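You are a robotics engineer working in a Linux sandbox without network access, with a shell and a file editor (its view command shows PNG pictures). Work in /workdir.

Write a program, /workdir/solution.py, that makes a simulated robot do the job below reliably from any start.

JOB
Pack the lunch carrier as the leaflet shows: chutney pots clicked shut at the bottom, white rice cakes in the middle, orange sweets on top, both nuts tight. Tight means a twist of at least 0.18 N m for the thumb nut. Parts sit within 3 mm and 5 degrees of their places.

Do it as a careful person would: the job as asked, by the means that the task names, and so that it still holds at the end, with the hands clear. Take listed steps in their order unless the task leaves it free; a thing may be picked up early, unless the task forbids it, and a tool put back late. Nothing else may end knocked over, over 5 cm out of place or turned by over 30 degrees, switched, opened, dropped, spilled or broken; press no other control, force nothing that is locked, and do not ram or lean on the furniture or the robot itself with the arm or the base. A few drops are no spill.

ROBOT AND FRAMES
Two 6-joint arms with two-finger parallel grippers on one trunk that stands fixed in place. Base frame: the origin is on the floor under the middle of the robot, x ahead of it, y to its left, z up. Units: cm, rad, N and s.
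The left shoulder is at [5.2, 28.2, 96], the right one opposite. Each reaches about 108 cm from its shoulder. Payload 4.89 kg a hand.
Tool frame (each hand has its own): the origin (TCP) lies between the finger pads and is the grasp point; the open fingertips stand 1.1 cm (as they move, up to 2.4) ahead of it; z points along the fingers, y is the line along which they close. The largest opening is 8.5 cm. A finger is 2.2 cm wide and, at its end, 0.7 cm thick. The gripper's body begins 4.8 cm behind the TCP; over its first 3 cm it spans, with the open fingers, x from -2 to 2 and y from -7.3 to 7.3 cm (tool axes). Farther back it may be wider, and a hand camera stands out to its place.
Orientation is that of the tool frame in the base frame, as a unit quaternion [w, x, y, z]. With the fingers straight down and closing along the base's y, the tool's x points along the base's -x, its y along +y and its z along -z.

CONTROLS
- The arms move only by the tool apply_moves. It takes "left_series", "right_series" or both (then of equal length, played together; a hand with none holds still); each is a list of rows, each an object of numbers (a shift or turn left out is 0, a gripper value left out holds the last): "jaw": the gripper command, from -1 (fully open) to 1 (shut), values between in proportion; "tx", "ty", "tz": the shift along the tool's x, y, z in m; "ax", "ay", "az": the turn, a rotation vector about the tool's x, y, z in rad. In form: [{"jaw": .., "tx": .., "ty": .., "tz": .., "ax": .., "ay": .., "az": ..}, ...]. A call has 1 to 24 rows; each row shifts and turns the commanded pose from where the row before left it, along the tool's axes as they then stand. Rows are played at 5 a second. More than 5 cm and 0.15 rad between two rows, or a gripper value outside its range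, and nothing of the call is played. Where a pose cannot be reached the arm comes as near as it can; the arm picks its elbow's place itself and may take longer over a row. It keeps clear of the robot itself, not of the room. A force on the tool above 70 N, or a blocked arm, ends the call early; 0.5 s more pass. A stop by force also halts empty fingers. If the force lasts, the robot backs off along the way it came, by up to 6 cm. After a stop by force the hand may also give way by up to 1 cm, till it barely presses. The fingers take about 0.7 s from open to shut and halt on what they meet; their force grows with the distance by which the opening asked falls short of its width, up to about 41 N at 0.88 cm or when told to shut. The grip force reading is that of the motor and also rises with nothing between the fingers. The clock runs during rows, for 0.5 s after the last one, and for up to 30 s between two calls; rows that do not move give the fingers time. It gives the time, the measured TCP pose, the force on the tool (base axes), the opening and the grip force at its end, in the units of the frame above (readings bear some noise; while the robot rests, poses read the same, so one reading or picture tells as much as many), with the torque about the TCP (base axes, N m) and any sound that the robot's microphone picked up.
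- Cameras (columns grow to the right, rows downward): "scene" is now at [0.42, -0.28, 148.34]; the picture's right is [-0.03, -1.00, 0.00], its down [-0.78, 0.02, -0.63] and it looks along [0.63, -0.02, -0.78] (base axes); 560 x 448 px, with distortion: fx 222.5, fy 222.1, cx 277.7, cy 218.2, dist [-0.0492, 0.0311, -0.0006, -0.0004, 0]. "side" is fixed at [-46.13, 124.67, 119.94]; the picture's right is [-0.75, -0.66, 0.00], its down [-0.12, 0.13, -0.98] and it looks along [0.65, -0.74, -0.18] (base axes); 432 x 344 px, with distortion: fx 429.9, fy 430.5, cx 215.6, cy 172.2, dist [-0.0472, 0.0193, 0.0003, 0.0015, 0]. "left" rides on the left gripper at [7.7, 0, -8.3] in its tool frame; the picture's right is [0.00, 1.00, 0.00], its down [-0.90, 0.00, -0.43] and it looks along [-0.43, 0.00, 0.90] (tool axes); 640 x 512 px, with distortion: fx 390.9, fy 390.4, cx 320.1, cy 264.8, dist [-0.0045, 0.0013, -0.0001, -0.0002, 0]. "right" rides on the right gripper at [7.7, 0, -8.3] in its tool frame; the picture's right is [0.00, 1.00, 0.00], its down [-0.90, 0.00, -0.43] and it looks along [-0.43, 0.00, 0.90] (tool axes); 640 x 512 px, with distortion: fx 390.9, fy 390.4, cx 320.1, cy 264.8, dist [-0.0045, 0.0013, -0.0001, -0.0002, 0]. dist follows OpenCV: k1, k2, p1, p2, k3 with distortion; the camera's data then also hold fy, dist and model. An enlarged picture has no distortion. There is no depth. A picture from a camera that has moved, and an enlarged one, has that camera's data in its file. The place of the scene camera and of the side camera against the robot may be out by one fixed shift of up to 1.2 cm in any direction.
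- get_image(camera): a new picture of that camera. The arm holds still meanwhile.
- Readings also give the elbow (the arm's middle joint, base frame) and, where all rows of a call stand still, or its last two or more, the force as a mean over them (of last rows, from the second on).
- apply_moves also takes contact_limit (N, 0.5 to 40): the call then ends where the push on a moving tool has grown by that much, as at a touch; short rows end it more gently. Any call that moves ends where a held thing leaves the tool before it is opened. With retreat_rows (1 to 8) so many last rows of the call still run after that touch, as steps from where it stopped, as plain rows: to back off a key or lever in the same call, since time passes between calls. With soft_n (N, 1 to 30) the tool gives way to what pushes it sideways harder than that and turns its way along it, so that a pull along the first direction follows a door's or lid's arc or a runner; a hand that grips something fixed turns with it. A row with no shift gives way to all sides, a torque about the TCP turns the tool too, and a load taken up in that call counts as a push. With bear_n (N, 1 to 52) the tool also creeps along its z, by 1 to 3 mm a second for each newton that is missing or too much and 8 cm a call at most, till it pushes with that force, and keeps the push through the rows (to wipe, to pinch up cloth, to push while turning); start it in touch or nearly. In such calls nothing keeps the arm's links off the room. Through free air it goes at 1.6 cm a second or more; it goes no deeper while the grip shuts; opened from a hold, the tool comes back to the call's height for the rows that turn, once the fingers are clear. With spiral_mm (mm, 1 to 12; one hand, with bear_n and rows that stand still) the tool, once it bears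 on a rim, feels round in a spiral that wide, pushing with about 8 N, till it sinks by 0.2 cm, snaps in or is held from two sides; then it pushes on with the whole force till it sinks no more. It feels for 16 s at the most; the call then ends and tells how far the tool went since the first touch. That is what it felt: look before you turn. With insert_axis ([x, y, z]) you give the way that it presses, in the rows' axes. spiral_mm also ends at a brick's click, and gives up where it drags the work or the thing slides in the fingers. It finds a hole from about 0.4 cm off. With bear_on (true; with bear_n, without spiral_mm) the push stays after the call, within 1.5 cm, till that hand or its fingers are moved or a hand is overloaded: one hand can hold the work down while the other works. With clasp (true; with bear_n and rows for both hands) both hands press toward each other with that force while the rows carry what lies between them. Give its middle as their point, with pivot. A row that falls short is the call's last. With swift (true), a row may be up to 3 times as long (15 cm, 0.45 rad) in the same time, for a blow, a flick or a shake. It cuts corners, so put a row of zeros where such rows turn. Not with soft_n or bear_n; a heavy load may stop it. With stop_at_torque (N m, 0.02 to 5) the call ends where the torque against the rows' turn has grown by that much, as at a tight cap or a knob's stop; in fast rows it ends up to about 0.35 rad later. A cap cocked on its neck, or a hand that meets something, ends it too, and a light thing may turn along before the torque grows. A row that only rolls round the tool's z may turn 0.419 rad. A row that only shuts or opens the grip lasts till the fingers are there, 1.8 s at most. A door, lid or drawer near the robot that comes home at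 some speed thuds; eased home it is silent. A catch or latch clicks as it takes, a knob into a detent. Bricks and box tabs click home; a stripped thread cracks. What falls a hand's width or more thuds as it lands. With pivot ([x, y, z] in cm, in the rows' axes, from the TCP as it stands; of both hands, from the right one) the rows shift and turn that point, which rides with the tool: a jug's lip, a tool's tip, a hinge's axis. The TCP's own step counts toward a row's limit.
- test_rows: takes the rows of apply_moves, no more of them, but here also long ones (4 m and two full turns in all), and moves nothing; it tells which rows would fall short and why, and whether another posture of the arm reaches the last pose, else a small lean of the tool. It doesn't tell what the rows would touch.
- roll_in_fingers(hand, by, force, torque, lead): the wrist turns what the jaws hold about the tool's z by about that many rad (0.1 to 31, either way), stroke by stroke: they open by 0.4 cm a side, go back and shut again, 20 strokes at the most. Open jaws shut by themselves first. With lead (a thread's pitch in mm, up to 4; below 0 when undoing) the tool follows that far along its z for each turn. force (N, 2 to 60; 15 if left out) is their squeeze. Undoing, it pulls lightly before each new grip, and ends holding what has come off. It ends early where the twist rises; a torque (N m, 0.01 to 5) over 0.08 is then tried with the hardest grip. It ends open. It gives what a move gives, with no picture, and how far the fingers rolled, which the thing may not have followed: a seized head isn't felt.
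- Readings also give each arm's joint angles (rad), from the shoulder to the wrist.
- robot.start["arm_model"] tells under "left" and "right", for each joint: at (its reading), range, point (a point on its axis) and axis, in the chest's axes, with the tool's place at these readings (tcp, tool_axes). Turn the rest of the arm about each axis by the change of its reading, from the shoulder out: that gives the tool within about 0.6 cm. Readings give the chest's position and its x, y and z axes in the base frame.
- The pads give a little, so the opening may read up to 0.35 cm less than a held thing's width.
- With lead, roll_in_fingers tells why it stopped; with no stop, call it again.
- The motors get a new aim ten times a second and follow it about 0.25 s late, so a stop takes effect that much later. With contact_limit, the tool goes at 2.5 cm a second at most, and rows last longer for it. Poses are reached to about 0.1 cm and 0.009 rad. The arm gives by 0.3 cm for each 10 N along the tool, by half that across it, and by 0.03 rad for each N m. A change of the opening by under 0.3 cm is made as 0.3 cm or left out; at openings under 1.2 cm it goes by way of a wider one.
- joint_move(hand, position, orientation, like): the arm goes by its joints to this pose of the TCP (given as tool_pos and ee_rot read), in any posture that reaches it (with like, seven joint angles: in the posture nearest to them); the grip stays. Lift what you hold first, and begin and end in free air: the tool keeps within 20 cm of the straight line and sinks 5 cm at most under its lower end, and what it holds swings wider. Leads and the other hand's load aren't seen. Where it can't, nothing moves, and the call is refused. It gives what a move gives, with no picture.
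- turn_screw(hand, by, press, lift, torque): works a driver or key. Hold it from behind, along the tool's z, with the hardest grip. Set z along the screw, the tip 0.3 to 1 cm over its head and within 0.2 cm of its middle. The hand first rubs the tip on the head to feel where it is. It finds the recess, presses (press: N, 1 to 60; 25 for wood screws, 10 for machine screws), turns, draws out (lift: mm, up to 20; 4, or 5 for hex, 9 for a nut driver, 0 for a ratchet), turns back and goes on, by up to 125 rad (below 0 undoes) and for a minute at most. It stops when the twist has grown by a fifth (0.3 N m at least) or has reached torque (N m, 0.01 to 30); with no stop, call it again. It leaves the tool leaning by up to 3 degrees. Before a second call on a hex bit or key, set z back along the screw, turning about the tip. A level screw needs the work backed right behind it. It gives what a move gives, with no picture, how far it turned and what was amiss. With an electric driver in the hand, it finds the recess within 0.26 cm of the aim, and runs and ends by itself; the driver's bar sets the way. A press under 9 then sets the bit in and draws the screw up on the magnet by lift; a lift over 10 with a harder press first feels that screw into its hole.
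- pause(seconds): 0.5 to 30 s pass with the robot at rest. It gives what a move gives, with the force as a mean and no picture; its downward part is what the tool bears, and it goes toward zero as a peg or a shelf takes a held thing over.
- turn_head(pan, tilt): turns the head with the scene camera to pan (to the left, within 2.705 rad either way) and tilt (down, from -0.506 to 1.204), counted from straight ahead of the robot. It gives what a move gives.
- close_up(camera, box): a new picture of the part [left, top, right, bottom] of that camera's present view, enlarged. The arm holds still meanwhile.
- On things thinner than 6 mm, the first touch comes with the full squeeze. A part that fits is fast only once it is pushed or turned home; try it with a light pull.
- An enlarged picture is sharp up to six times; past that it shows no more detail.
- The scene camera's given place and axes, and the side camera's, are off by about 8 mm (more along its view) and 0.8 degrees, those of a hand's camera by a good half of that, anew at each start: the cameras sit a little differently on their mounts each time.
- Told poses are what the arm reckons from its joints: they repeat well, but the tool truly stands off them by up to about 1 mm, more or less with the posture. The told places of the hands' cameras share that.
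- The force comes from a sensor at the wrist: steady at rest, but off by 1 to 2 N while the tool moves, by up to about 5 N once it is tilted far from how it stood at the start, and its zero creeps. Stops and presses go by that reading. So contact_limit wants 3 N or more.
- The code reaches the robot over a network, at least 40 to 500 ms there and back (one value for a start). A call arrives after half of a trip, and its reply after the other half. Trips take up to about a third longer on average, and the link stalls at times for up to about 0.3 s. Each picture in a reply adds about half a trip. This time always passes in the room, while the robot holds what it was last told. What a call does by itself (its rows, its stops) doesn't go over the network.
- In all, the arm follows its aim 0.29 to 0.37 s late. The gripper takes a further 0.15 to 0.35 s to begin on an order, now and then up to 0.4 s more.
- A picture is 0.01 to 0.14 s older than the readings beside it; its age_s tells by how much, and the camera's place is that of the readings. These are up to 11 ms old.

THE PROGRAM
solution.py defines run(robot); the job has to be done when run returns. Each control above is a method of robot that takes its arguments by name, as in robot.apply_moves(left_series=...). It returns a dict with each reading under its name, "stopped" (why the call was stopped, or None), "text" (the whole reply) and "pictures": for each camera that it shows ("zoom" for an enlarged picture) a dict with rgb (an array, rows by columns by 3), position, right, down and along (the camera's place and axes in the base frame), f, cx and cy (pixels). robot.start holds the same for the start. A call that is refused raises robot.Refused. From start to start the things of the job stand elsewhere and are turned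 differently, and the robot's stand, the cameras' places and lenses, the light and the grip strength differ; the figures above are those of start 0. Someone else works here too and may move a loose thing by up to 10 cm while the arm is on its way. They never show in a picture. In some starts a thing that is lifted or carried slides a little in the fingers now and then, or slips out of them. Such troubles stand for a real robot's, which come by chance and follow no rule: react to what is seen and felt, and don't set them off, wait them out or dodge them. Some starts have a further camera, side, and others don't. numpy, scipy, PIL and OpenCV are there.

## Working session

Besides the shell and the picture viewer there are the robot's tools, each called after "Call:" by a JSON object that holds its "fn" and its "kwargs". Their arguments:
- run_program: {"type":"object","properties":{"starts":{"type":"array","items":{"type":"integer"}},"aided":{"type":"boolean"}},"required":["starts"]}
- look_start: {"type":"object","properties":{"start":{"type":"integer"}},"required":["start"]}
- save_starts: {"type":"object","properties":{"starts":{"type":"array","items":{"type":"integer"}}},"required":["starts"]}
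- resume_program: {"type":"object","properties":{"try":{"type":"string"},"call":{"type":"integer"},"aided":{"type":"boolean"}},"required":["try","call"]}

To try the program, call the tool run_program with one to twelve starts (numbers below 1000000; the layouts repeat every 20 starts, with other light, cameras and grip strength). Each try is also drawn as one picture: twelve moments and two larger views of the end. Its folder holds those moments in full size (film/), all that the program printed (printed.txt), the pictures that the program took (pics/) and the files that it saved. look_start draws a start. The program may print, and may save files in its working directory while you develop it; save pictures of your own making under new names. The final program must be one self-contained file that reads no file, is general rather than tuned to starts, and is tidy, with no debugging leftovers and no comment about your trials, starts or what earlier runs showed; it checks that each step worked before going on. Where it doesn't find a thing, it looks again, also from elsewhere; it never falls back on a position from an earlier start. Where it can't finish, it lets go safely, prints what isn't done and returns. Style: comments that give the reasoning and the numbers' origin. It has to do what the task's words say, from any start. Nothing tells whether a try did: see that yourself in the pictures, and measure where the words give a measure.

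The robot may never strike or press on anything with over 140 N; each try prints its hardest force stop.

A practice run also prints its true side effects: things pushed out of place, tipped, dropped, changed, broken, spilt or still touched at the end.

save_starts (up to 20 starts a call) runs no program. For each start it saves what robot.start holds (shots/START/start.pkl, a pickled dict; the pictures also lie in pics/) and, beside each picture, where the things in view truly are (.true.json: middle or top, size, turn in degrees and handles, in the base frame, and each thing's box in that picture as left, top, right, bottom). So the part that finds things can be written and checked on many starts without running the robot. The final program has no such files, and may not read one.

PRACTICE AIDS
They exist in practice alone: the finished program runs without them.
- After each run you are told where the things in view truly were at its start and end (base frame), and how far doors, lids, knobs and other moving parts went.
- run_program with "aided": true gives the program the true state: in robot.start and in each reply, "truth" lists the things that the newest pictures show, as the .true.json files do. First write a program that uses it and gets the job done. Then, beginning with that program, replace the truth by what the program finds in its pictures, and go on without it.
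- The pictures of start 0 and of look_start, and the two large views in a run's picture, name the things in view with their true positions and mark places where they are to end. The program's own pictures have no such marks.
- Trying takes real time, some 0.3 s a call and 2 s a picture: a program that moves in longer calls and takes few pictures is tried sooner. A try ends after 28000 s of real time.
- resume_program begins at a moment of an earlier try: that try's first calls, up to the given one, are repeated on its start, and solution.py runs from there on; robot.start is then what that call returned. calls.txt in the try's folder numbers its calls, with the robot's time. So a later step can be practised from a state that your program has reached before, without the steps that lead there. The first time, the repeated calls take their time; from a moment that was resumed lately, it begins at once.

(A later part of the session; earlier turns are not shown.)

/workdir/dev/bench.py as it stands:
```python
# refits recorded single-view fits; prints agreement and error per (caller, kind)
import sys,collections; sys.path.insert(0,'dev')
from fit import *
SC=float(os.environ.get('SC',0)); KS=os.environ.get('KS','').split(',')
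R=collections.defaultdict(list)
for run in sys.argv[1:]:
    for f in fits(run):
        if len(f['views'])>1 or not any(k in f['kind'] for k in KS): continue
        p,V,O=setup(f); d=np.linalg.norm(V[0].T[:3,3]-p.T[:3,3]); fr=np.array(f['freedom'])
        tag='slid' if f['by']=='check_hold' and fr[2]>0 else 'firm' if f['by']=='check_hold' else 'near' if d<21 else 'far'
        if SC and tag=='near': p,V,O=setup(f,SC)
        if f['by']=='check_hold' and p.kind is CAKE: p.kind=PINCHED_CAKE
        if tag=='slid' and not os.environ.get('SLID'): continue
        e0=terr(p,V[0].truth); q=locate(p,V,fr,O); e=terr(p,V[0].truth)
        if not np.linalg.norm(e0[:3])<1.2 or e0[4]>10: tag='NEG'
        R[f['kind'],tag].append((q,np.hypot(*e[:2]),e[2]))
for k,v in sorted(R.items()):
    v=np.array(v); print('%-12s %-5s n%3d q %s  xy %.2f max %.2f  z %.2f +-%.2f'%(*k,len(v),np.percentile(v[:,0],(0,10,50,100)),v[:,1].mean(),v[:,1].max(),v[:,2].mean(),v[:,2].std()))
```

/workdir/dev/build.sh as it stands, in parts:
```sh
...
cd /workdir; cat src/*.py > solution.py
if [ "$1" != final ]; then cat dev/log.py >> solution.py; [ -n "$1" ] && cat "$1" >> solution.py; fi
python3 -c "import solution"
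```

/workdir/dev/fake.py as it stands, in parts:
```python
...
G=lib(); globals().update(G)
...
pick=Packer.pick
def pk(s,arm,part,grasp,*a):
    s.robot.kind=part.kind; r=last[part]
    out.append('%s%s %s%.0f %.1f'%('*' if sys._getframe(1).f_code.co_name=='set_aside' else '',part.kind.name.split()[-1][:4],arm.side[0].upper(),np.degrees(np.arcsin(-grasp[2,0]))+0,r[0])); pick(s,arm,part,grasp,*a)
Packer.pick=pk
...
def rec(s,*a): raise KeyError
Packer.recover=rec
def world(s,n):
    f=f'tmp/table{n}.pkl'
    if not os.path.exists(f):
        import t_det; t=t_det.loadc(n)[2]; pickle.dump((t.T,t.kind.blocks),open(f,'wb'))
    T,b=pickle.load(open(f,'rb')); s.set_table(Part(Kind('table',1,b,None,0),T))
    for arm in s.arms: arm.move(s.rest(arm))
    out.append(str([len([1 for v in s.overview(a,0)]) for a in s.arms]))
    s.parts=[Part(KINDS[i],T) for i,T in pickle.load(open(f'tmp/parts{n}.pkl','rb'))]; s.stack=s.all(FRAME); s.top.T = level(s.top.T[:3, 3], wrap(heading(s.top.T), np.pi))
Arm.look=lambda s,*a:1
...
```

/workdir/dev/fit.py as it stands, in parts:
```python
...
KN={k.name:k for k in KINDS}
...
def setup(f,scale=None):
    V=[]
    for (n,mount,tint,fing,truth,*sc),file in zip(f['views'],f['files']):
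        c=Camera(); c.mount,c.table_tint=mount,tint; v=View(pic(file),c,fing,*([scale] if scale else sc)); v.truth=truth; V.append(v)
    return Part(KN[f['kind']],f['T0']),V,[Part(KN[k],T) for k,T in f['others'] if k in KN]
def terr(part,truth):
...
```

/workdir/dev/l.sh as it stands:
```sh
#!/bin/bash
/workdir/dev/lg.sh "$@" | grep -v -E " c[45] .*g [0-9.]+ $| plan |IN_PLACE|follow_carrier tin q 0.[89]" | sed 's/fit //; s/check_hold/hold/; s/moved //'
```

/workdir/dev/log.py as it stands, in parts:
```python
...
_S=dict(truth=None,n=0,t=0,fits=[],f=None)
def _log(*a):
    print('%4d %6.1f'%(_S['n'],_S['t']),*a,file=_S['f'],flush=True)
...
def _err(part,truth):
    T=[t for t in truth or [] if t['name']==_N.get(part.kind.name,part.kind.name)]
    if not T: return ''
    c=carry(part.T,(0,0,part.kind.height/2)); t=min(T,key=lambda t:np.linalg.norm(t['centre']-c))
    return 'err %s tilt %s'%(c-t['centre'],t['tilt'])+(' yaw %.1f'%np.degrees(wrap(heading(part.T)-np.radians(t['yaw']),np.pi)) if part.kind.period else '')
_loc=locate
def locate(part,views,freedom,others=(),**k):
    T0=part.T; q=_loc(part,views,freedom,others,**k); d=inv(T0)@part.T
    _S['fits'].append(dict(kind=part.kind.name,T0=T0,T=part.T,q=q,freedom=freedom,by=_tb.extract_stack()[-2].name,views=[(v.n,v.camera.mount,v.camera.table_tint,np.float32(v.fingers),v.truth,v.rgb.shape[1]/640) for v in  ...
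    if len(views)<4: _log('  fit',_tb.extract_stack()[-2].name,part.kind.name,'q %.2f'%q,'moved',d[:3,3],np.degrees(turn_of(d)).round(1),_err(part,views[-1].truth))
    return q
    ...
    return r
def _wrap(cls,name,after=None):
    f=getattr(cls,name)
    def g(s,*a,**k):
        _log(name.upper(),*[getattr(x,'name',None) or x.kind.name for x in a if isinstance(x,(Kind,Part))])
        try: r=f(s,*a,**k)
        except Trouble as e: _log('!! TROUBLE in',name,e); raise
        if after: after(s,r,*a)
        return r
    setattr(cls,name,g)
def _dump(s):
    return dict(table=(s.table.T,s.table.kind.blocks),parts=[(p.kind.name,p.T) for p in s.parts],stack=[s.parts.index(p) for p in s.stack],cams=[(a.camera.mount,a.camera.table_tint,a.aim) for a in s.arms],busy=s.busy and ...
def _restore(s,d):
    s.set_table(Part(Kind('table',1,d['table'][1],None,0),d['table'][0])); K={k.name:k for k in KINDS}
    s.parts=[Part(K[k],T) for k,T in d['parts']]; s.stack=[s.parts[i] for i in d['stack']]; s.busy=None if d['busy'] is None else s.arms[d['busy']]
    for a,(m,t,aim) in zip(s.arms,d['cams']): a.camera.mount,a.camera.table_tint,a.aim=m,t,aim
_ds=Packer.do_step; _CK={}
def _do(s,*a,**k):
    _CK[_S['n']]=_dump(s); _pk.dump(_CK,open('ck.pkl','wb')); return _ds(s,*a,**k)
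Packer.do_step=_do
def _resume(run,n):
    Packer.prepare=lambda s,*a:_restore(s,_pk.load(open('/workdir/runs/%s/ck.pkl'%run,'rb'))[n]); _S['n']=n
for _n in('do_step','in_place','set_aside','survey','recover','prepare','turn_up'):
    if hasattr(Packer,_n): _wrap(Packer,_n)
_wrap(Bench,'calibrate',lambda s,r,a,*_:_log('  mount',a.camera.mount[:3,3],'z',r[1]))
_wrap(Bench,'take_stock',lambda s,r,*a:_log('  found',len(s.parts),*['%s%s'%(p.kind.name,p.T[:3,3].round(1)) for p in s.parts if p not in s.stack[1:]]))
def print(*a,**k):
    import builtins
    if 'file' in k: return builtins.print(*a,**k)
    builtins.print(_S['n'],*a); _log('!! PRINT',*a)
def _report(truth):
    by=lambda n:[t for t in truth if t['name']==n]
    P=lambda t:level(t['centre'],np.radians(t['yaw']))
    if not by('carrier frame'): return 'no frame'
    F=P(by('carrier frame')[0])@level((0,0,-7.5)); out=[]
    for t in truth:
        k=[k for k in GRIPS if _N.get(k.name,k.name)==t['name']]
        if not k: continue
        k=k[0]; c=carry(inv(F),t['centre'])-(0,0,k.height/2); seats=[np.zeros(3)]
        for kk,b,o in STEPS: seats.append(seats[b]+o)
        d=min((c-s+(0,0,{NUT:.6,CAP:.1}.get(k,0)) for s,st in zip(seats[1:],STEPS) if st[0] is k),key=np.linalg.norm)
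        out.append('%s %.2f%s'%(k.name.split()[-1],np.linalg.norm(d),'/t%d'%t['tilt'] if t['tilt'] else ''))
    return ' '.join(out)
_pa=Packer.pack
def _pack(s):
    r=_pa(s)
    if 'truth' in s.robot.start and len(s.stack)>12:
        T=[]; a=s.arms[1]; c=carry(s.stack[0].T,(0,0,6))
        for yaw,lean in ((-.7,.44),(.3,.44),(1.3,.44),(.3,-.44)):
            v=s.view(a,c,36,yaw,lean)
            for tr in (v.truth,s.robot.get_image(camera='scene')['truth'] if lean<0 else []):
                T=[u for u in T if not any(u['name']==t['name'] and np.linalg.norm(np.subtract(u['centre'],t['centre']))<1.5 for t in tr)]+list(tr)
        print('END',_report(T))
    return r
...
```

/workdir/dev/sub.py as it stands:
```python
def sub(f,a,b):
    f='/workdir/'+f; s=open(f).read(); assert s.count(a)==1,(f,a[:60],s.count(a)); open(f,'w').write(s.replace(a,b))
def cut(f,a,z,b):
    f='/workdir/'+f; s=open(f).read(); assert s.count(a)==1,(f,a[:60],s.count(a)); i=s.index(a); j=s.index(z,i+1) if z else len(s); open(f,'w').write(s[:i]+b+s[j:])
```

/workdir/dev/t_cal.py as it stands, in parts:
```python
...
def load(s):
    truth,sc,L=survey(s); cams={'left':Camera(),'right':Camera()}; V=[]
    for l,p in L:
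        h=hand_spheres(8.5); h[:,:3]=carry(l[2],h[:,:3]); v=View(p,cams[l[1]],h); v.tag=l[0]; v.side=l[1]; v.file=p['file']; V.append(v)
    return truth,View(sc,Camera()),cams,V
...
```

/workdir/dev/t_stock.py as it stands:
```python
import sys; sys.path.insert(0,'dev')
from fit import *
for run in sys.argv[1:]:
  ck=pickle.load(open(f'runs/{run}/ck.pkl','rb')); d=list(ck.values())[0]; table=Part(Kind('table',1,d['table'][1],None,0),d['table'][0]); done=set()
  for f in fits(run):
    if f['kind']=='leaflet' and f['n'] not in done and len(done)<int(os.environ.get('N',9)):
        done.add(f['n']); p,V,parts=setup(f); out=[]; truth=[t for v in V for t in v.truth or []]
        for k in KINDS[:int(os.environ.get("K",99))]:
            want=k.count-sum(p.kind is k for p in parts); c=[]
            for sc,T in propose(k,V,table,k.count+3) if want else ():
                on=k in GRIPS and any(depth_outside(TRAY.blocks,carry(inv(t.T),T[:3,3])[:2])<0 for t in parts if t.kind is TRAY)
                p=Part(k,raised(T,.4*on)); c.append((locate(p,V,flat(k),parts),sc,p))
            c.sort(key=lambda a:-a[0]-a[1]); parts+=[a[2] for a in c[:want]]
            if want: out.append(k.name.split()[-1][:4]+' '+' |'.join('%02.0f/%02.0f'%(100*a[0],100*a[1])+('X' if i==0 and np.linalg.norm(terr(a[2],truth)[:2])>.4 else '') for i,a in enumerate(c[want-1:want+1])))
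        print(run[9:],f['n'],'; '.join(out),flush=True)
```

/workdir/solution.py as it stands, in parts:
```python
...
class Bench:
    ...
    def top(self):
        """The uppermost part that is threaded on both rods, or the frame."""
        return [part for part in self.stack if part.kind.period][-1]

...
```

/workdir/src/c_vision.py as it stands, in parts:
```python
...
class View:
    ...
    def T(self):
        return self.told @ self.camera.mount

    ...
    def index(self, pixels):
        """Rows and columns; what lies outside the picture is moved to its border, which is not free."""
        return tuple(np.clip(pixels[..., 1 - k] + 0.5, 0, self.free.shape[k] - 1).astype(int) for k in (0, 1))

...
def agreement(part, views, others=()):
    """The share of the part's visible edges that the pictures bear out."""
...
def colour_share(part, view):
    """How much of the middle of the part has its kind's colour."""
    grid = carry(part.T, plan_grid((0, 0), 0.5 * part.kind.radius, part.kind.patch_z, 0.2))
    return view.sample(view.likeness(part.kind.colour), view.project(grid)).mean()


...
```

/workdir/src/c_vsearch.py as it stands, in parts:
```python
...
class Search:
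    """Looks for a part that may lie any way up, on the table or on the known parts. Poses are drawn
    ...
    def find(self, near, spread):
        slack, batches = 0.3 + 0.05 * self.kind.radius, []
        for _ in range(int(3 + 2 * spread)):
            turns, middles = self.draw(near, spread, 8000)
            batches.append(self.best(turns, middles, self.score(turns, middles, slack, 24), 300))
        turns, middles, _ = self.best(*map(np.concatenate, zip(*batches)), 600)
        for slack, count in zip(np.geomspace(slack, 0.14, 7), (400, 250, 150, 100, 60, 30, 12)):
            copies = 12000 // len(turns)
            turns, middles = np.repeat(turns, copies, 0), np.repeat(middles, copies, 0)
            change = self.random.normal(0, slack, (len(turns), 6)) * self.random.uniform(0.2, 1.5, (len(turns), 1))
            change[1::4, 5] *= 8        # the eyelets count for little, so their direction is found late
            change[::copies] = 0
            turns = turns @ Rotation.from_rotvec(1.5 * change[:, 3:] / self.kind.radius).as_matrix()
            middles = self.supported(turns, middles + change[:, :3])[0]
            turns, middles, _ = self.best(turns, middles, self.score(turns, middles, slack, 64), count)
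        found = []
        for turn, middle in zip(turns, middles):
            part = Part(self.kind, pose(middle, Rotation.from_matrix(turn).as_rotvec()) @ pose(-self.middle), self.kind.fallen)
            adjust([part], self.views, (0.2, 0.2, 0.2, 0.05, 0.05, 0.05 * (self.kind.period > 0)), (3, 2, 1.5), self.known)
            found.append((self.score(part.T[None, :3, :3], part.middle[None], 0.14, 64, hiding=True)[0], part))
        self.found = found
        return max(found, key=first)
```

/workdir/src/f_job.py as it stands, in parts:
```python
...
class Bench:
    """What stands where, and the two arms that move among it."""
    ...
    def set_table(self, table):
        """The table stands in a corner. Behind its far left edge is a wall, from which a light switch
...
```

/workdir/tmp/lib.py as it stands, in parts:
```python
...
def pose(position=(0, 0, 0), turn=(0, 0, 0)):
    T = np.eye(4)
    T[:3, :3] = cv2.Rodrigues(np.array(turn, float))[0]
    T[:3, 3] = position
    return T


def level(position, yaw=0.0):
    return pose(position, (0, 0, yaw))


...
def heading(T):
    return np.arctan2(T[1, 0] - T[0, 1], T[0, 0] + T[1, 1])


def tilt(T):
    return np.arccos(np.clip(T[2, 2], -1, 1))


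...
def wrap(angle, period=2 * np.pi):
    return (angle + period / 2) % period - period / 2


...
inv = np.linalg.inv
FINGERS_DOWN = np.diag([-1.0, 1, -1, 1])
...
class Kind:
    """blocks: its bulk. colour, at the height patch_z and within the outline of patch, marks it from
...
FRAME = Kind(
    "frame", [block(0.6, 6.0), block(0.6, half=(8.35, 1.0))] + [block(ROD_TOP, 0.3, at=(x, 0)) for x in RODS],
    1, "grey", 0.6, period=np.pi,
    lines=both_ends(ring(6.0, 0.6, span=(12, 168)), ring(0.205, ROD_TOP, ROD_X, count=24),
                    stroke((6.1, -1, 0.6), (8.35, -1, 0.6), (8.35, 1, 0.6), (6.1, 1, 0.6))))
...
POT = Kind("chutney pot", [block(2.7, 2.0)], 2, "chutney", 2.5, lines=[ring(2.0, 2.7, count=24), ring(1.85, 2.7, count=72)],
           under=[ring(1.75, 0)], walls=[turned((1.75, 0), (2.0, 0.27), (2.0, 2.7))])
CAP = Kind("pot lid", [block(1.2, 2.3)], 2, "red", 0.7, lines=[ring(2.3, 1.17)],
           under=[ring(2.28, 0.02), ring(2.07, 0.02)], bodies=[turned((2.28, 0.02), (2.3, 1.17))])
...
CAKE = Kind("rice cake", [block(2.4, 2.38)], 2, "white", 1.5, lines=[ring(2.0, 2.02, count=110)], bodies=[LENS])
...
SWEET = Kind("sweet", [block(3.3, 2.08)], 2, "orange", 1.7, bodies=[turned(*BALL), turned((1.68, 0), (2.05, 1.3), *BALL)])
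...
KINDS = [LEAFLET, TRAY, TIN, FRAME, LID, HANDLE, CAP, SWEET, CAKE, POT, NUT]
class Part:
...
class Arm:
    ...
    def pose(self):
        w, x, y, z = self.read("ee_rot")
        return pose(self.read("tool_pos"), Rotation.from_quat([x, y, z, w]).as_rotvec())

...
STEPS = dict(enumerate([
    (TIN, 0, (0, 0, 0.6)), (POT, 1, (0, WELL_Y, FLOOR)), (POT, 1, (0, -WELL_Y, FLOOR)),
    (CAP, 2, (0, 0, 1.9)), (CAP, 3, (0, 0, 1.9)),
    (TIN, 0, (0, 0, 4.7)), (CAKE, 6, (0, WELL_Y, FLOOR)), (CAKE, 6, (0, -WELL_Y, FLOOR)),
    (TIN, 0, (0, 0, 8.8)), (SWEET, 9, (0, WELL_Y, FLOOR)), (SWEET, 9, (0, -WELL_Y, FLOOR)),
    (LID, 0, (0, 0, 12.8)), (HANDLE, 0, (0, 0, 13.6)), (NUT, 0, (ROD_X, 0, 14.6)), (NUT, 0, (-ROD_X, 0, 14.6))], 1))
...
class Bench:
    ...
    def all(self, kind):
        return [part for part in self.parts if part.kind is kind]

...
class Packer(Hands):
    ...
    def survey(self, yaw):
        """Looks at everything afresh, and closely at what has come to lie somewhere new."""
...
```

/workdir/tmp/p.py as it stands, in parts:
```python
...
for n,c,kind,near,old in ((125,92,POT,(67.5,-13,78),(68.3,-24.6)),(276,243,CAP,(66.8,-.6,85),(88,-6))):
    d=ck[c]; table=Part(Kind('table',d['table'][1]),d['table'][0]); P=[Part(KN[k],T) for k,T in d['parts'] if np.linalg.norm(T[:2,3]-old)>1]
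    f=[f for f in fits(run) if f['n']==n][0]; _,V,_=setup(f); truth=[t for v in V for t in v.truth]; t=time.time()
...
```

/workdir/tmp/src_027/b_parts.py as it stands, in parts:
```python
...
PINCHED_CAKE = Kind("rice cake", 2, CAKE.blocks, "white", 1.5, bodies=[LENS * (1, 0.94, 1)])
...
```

```bash
cd /workdir; cat > /tmp/e.py <<'EOF'
import sys; sys.path.insert(0,'/workdir/dev')
from sub import *
L='dev/log.py'
cut(L,"def _dump(s):","def print(*a","""def _dump(s):
    return dict(table=(s.table.T,s.table.kind.blocks),parts=[(p.kind.name,p.T) for p in s.parts],placed={k:s.parts.index(p) for k,p in s.placed.items()},fastened=set(s.fastened),tight=set(s.tight),last=s.last_seen,cams=[(a.camera.mount,a.camera.table_tint,a.aim) for a in s.arms],busy=s.busy and s.arms.index(s.busy))
def _restore(s,d):
    s.set_table(Part(Kind('table',d['table'][1]),d['table'][0])); K={k.name:k for k in KINDS}
    s.parts=[Part(K[k],T,K[k].fallen if tilt(T)>.02 else None) for k,T in d['parts']]; s.placed={k:s.parts[i] for k,i in d['placed'].items()}; s.busy=None if d['busy'] is None else s.arms[d['busy']]
    s.fastened,s.tight,s.last_seen=d['fastened'],d['tight'],d['last']
    for a,(m,t,aim) in zip(s.arms,d['cams']): a.camera.mount,a.camera.table_tint,a.aim=m,t,aim
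    if d['at']=='survey':
        try: s.survey(*d['args'])
        except Trouble as e: print(e)
_CK={}
def _check(name):
    f=getattr(Packer,name)
    def g(s,*a,**k):
        _CK[_S['n']]=dict(_dump(s),at=name,args=a); _pk.dump(_CK,open('ck.pkl','wb')); return f(s,*a,**k)
    setattr(Packer,name,g)
_check('advance'); _check('survey')
def _resume(run,n):
    Packer.prepare=lambda s,*a:_restore(s,_pk.load(open('/workdir/runs/%s/ck.pkl'%run,'rb'))[n]); _S['n']=n
for _n in('put','set_aside','survey','rescue','prepare','press_shut','turn_nut','empty_hand'):
    _wrap(Packer,_n)
_d=lambda p:'%s%s%s'%(p.kind.name,p.T[:3,3].round(1),'t%d'%np.degrees(tilt(p.T)) if tilt(p.T)>.01 else '')
_wrap(Bench,'calibrate',lambda s,r,a,*_:_log('  mount',a.camera.mount[:3,3],'z',r[1]))
_wrap(Bench,'take_stock',lambda s,r,*a:_log('  found',len(s.parts),*[_d(p) for p in s.parts if p not in list(s.placed.values())[1:]]))
_wrap(Bench,'examine',lambda s,r,*a:_log('  examined',r,_d(s.parts[-1]) if r else ''))
_wrap(Packer,'inspect',lambda s,r,*a:_log('  placed',*sorted(s.placed)),quiet=True)
_sf=Search.find
def _find(s,near,spread):
    t=_time.time(); r=_sf(s,near,spread); p=r[1]; q=agreement(p,s.views,s.known); truth=[t for v in s.views for t in v.truth or []]
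    _record(p,pose(near),q,spread,'search',s.views,s.known)
    _log('  search',_d(p),'near',near,'views',len(s.views),'score %.2f q %.2f'%(r[0],q),_err(p,truth),'%.0fs'%(_time.time()-t)); return r
Search.find=_find
_pr=plan_rescue
def plan_rescue(arms,part,*a):
    t=_time.time(); r=_pr(arms,part,*a)
    _log('  rescue plan',_d(part),'cost %.2f'%r[0],*([r[1].side,'width',r[2].width,'hand %.0f -> %.0f'%tuple(np.degrees(tilt(T@r[3]@FINGERS_DOWN)) for T in(part.T,r[4])),'goal',r[4][:3,3],'t%d'%np.degrees(tilt(r[4]))] if r[1] else []),'%.1fs'%(_time.time()-t))
    return r
""")
sub(L,"def _wrap(cls,name,after=None):","def _wrap(cls,name,after=None,quiet=False):")
sub(L,"        _log(name.upper(),*[getattr(x,'name',None) or x.kind.name for x in a if isinstance(x,(Kind,Part))])","        if not quiet: _log(name.upper(),*[x if isinstance(x,int) else getattr(x,'name',None) or x.kind.name for x in a if isinstance(x,(Kind,Part,int))])")
cut(L,"_loc=locate","    if len(views)<4","""def _record(part,T0,q,freedom,by,views,others):
    _S['fits'].append(dict(kind=part.kind.name,look=[n for n in('standing','held','fallen') if getattr(part.kind,n) is part.look][0],T0=T0,T=part.T,q=q,freedom=freedom,by=by,views=[(v.n,v.camera.mount,v.camera.table_tint,v.fingers,v.truth,v.rgb.shape[1]/640) for v in views],others=[(o.kind.name,o.T) for o in others if o is not part]))
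_loc=locate
def locate(part,views,freedom,others=(),**k):
    T0=part.T; q=_loc(part,views,freedom,others,**k); d=inv(T0)@part.T
    by=[f.name for f in _tb.extract_stack()[:-1] if f.name not in('see','g','<genexpr>')][-1]
    _record(part,T0,q,freedom,by,views,others)
""")
sub(L,"_log('  fit',_tb.extract_stack()[-2].name,part.kind.name,'q %.2f'%q,","_log('  fit',by,part.kind.name,'q %.2f'%q+(' c %.2f'%colour_share(part,views[0]) if part.kind in(POT,CAP,SWEET) else ''),")
sub(L,"for kk,b,o in STEPS:","for kk,b,o in STEPS.values():")
sub(L,"zip(seats[1:],STEPS)","zip(seats[1:],STEPS.values())")
sub(L,"len(s.stack)>12","len(s.placed)>12")
sub(L,"s.stack[0].T","s.placed[0].T")
sub('dev/fit.py',"return Part(KN[f['kind']],f['T0']),V,[Part(KN[k],T) for k,T in f['others'] if k in KN]","return Part(KN[f['kind']],f['T0'],getattr(KN[f['kind']],f.get('look','standing'))),V,[Part(KN[k],T) for k,T in f['others'] if k in KN]")
sub('dev/bench.py',"p.kind=PINCHED_CAKE","p.look=CAKE.held")
sub('dev/t_stock.py',"Kind('table',1,d['table'][1],None,0)","Kind('table',d['table'][1])")
F='dev/fake.py'
sub(F,"Kind('table',1,b,None,0)","Kind('table',b)")
sub(F,"s.stack=s.all(FRAME); s.top.T = level(s.top.T[:3, 3], wrap(heading(s.top.T), np.pi))","f=s.placed[0]=s.all(FRAME)[0]; f.T = level(f.T[:3, 3], wrap(heading(f.T), np.pi))")
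sub(F,"def pk(s,arm,part,grasp,*a):","def pk(s,arm,part,grip,grasp):")
sub(F,"pick(s,arm,part,grasp,*a)","pick(s,arm,part,grip,grasp)")
sub(F,"Packer.recover=rec","""Packer.empty_hand=rec; G['colour_share']=lambda *a:1
put=Packer.put
def pu(s,step): s.robot.step=step; put(s,step)
Packer.put=pu
def see(s,part,view,fr):
    f=sys._getframe(1)
    if f.f_code.co_name=='confirm': return f.f_locals['step']<=s.robot.step
    if f.f_code.co_name=='<genexpr>': return s.robot.step<s.next_step
    return True
Bench.see=see""")
sub('src/c_vsearch.py',"        self.found = found\n","")
EOF
python3 /tmp/e.py; dev/build.sh; time dev/both.sh dev/fake.py
```

```text
0 [4, 4]|tin R0 0.2|pot R0 1.4|pot R0 1.2|lid R0 2.5|lid R0 2.8|*hand L0 1.0|tin L0 0.2|cake R0 2.0|cake R0 2.0|tin L0 0.2|swee R0 2.0|swee R0 2.1|lid R10 1.5|hand L0 0.1|nut R0 0.8|nut L0 0.8 rows 2071 4s
1 [4, 4]|tin L0 0.2|pot R0 1.2|pot R0 1.5|lid R0 2.6|lid R10 2.8|*hand L0 0.4|tin L0 0.2|cake R0 2.0|cake R0 2.0|tin L0 0.2|swee R0 1.5|*swee R40 4.9|swee R0 1.3|lid R10 1.2|hand L0 0.1|nut R0 0.9|nut L0 0.8 rows 2184 5s
2 [4, 4]|tin R0 0.2|pot R0 1.3|pot R0 1.6|lid L0 2.4|lid R0 2.5|*hand L0 0.3|tin L0 0.2|cake R0 2.0|cake R0 2.0|tin L0 0.2|swee R0 1.5|swee R0 1.7|lid R10 1.3|hand L0 0.1|nut L0 1.2|nut L10 1.4 rows 2056 4s
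3 [4, 4]|tin L0 0.2|pot R0 1.3|pot R0 1.9|lid R0 2.3|lid R0 2.5|tin L0 0.2|cake R0 2.0|cake R0 2.2|tin L0 0.2|swee R0 1.5|swee R10 4.6|lid R0 0.5|hand L10 1.4|nut L0 0.8|nut L0 1.0 rows 1970 4s
4 [4, 4]|tin L0 0.2|pot L0 1.3|pot R0 1.2|lid R0 2.4|lid R0 2.5|*hand L0 0.1|tin L0 0.2|cake R0 2.0|cake R0 2.1|tin L0 0.2|swee R0 1.5|swee R0 1.5|lid R0 0.7|hand L0 0.1|nut L0 0.8|nut L0 1.0 rows 2002 4s
5 [4, 4]|tin L0 0.2|pot R0 1.5|pot R0 1.8|lid R0 2.4|lid R0 2.3|*hand L0 1.8|tin L0 0.2|cake R0 2.0|cake R0 2.0|tin L0 0.2|swee R0 1.5|swee R-10 2.9|lid R0 1.1|hand L0 0.1|nut L0 0.9|nut L0 1.3 rows 2044 4s
6 [4, 4]|tin L0 0.2|pot R0 1.3|pot R0 1.3|lid R0 2.4|lid R0 2.5|*hand L0 0.0|tin L0 0.2|cake R0 2.0|cake R0 2.2|tin L0 0.2|swee R0 1.6|swee R0 1.6|lid R0 0.5|hand L0 0.1|nut L0 0.8|nut L0 0.8 rows 2045 4s
7 [4, 4]|tin R0 0.2|pot R0 1.3|pot R0 1.7|lid R0 2.4|lid R0 2.8|*hand L0 0.7|tin L0 0.2|cake R0 2.0|cake R0 2.0|tin L0 0.2|swee R0 2.0|swee R10 3.3|lid R10 1.5|hand L0 0.1|nut R0 0.8|nut L0 1.1 rows 2056 4s
8 [4, 4]|tin L0 0.2|pot R0 1.3|pot R0 1.7|lid R0 2.6|lid R0 2.8|*hand L0 0.8|tin L0 0.2|cake R0 2.0|cake R0 2.0|tin L0 0.2|swee R0 1.5|swee R0 1.5|lid R10 1.3|hand L0 0.1|nut R0 0.8|nut L0 0.8 rows 2092 4s
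9 [4, 4]|tin L0 0.2|pot R0 1.3|pot R0 1.6|lid R0 2.4|lid R0 2.9|*hand L0 0.2|tin L0 0.2|cake R0 2.0|cake R0 2.0|tin L0 0.2|swee R0 1.5|swee R-10 3.3|lid R10 1.3|hand L0 0.1|nut R0 0.8|nut L0 0.9 rows 2100 4s
10 [4, 4]|tin R0 0.2|pot R0 1.3|pot R0 1.3|lid R0 2.3|lid L10 3.2|*hand L0 0.1|tin L0 0.2|cake R0 2.0|cake R0 2.0|tin L0 0.2|swee R0 1.5|swee R0 1.5|lid R10 1.6|hand L0 0.1|nut L0 0.8|nut L0 0.8 rows 1982 4s
11 [4, 4]|tin L0 0.2|pot R0 1.3|pot R0 1.7|lid R0 2.6|lid R20 3.6|tin L0 0.2|cake R0 2.0|cake R0 2.0|tin L0 0.2|swee R0 1.5|swee R10 3.4|*lid R40 3.8|lid R0 0.5|hand L0 0.3|nut R0 1.3|nut L-10 1.9 rows 2183 6s
12 [4, 4]|tin L0 0.2|pot R0 1.5|pot R0 1.7|lid R0 2.4|lid R0 2.4|*hand L0 0.2|tin L0 0.2|cake R0 2.0|cake R0 2.0|tin L0 0.2|swee R0 1.5|swee R10 3.7|lid R0 0.5|hand L0 0.1|nut L0 0.8|nut L0 0.8 rows 2054 4s
13 [4, 4]|tin L0 0.2|pot R0 1.3|pot R0 1.5|lid L0 2.4|lid R0 2.5|*hand L0 0.1|tin L0 0.2|cake R0 2.0|cake R0 2.0|tin L0 0.2|swee R0 1.6|swee R10 3.1|lid R20 1.8|hand L0 0.1|nut L0 0.8|nut L0 0.9 rows 2071 4s
14 [4, 4]|tin L0 0.2|pot R0 2.1|pot R0 2.1|lid L0 2.4|lid R0 2.4|*hand L0 0.0|tin L0 0.2|cake R0 2.0|cake R0 2.0|tin L0 0.2|swee R0 1.5|swee R0 1.9|lid R0 1.0|hand L0 0.1|nut L0 0.8|nut L0 1.1 rows 2050 4s
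16 [4, 4]|tin L0 0.2|pot R0 1.5|pot R0 1.6|lid R0 2.3|lid R0 2.6|*hand L0 0.6|tin L0 0.2|cake R0 2.0|cake R0 2.1|tin L0 0.2|swee R0 2.1|swee R0 2.2|lid R10 1.2|hand L0 0.1|nut L0 0.8|nut L10 1.8 rows 2038 4s
17 [3, 3]|tin L0 0.2|pot R0 1.4|pot R0 1.3|lid R0 2.4|lid R20 3.8|*hand L0 0.4|tin L0 0.2|cake R0 2.0|cake R0 2.0|tin L0 0.2|swee R0 1.5|swee R10 3.2|lid R20 2.5|hand L0 0.1|nut L10 1.8|nut L20 2.1 rows 2089 4s
18 [4, 4]|tin L0 0.2|pot R0 1.3|pot R0 1.3|lid R0 2.4|lid R0 2.7|*hand L0 0.3|tin L0 0.2|cake R0 2.0|cake R0 2.0|tin L0 0.2|swee R0 2.6|swee R10 3.1|lid R10 1.3|hand L0 0.1|nut R0 0.8|nut L0 0.8 rows 2084 4s
19 [4, 4]|tin L0 0.2|pot R0 1.2|pot R0 1.3|lid R0 2.4|lid R0 2.3|*hand L0 0.1|tin L0 0.2|cake R0 2.0|cake R0 2.0|tin L0 0.2|swee R0 2.8|swee R10 3.4|lid R0 0.5|hand L0 0.1|nut L0 0.8|nut L0 0.8 rows 2022 4s
real	0m41.098s
user	1m17.459s
sys	0m0.244s
```

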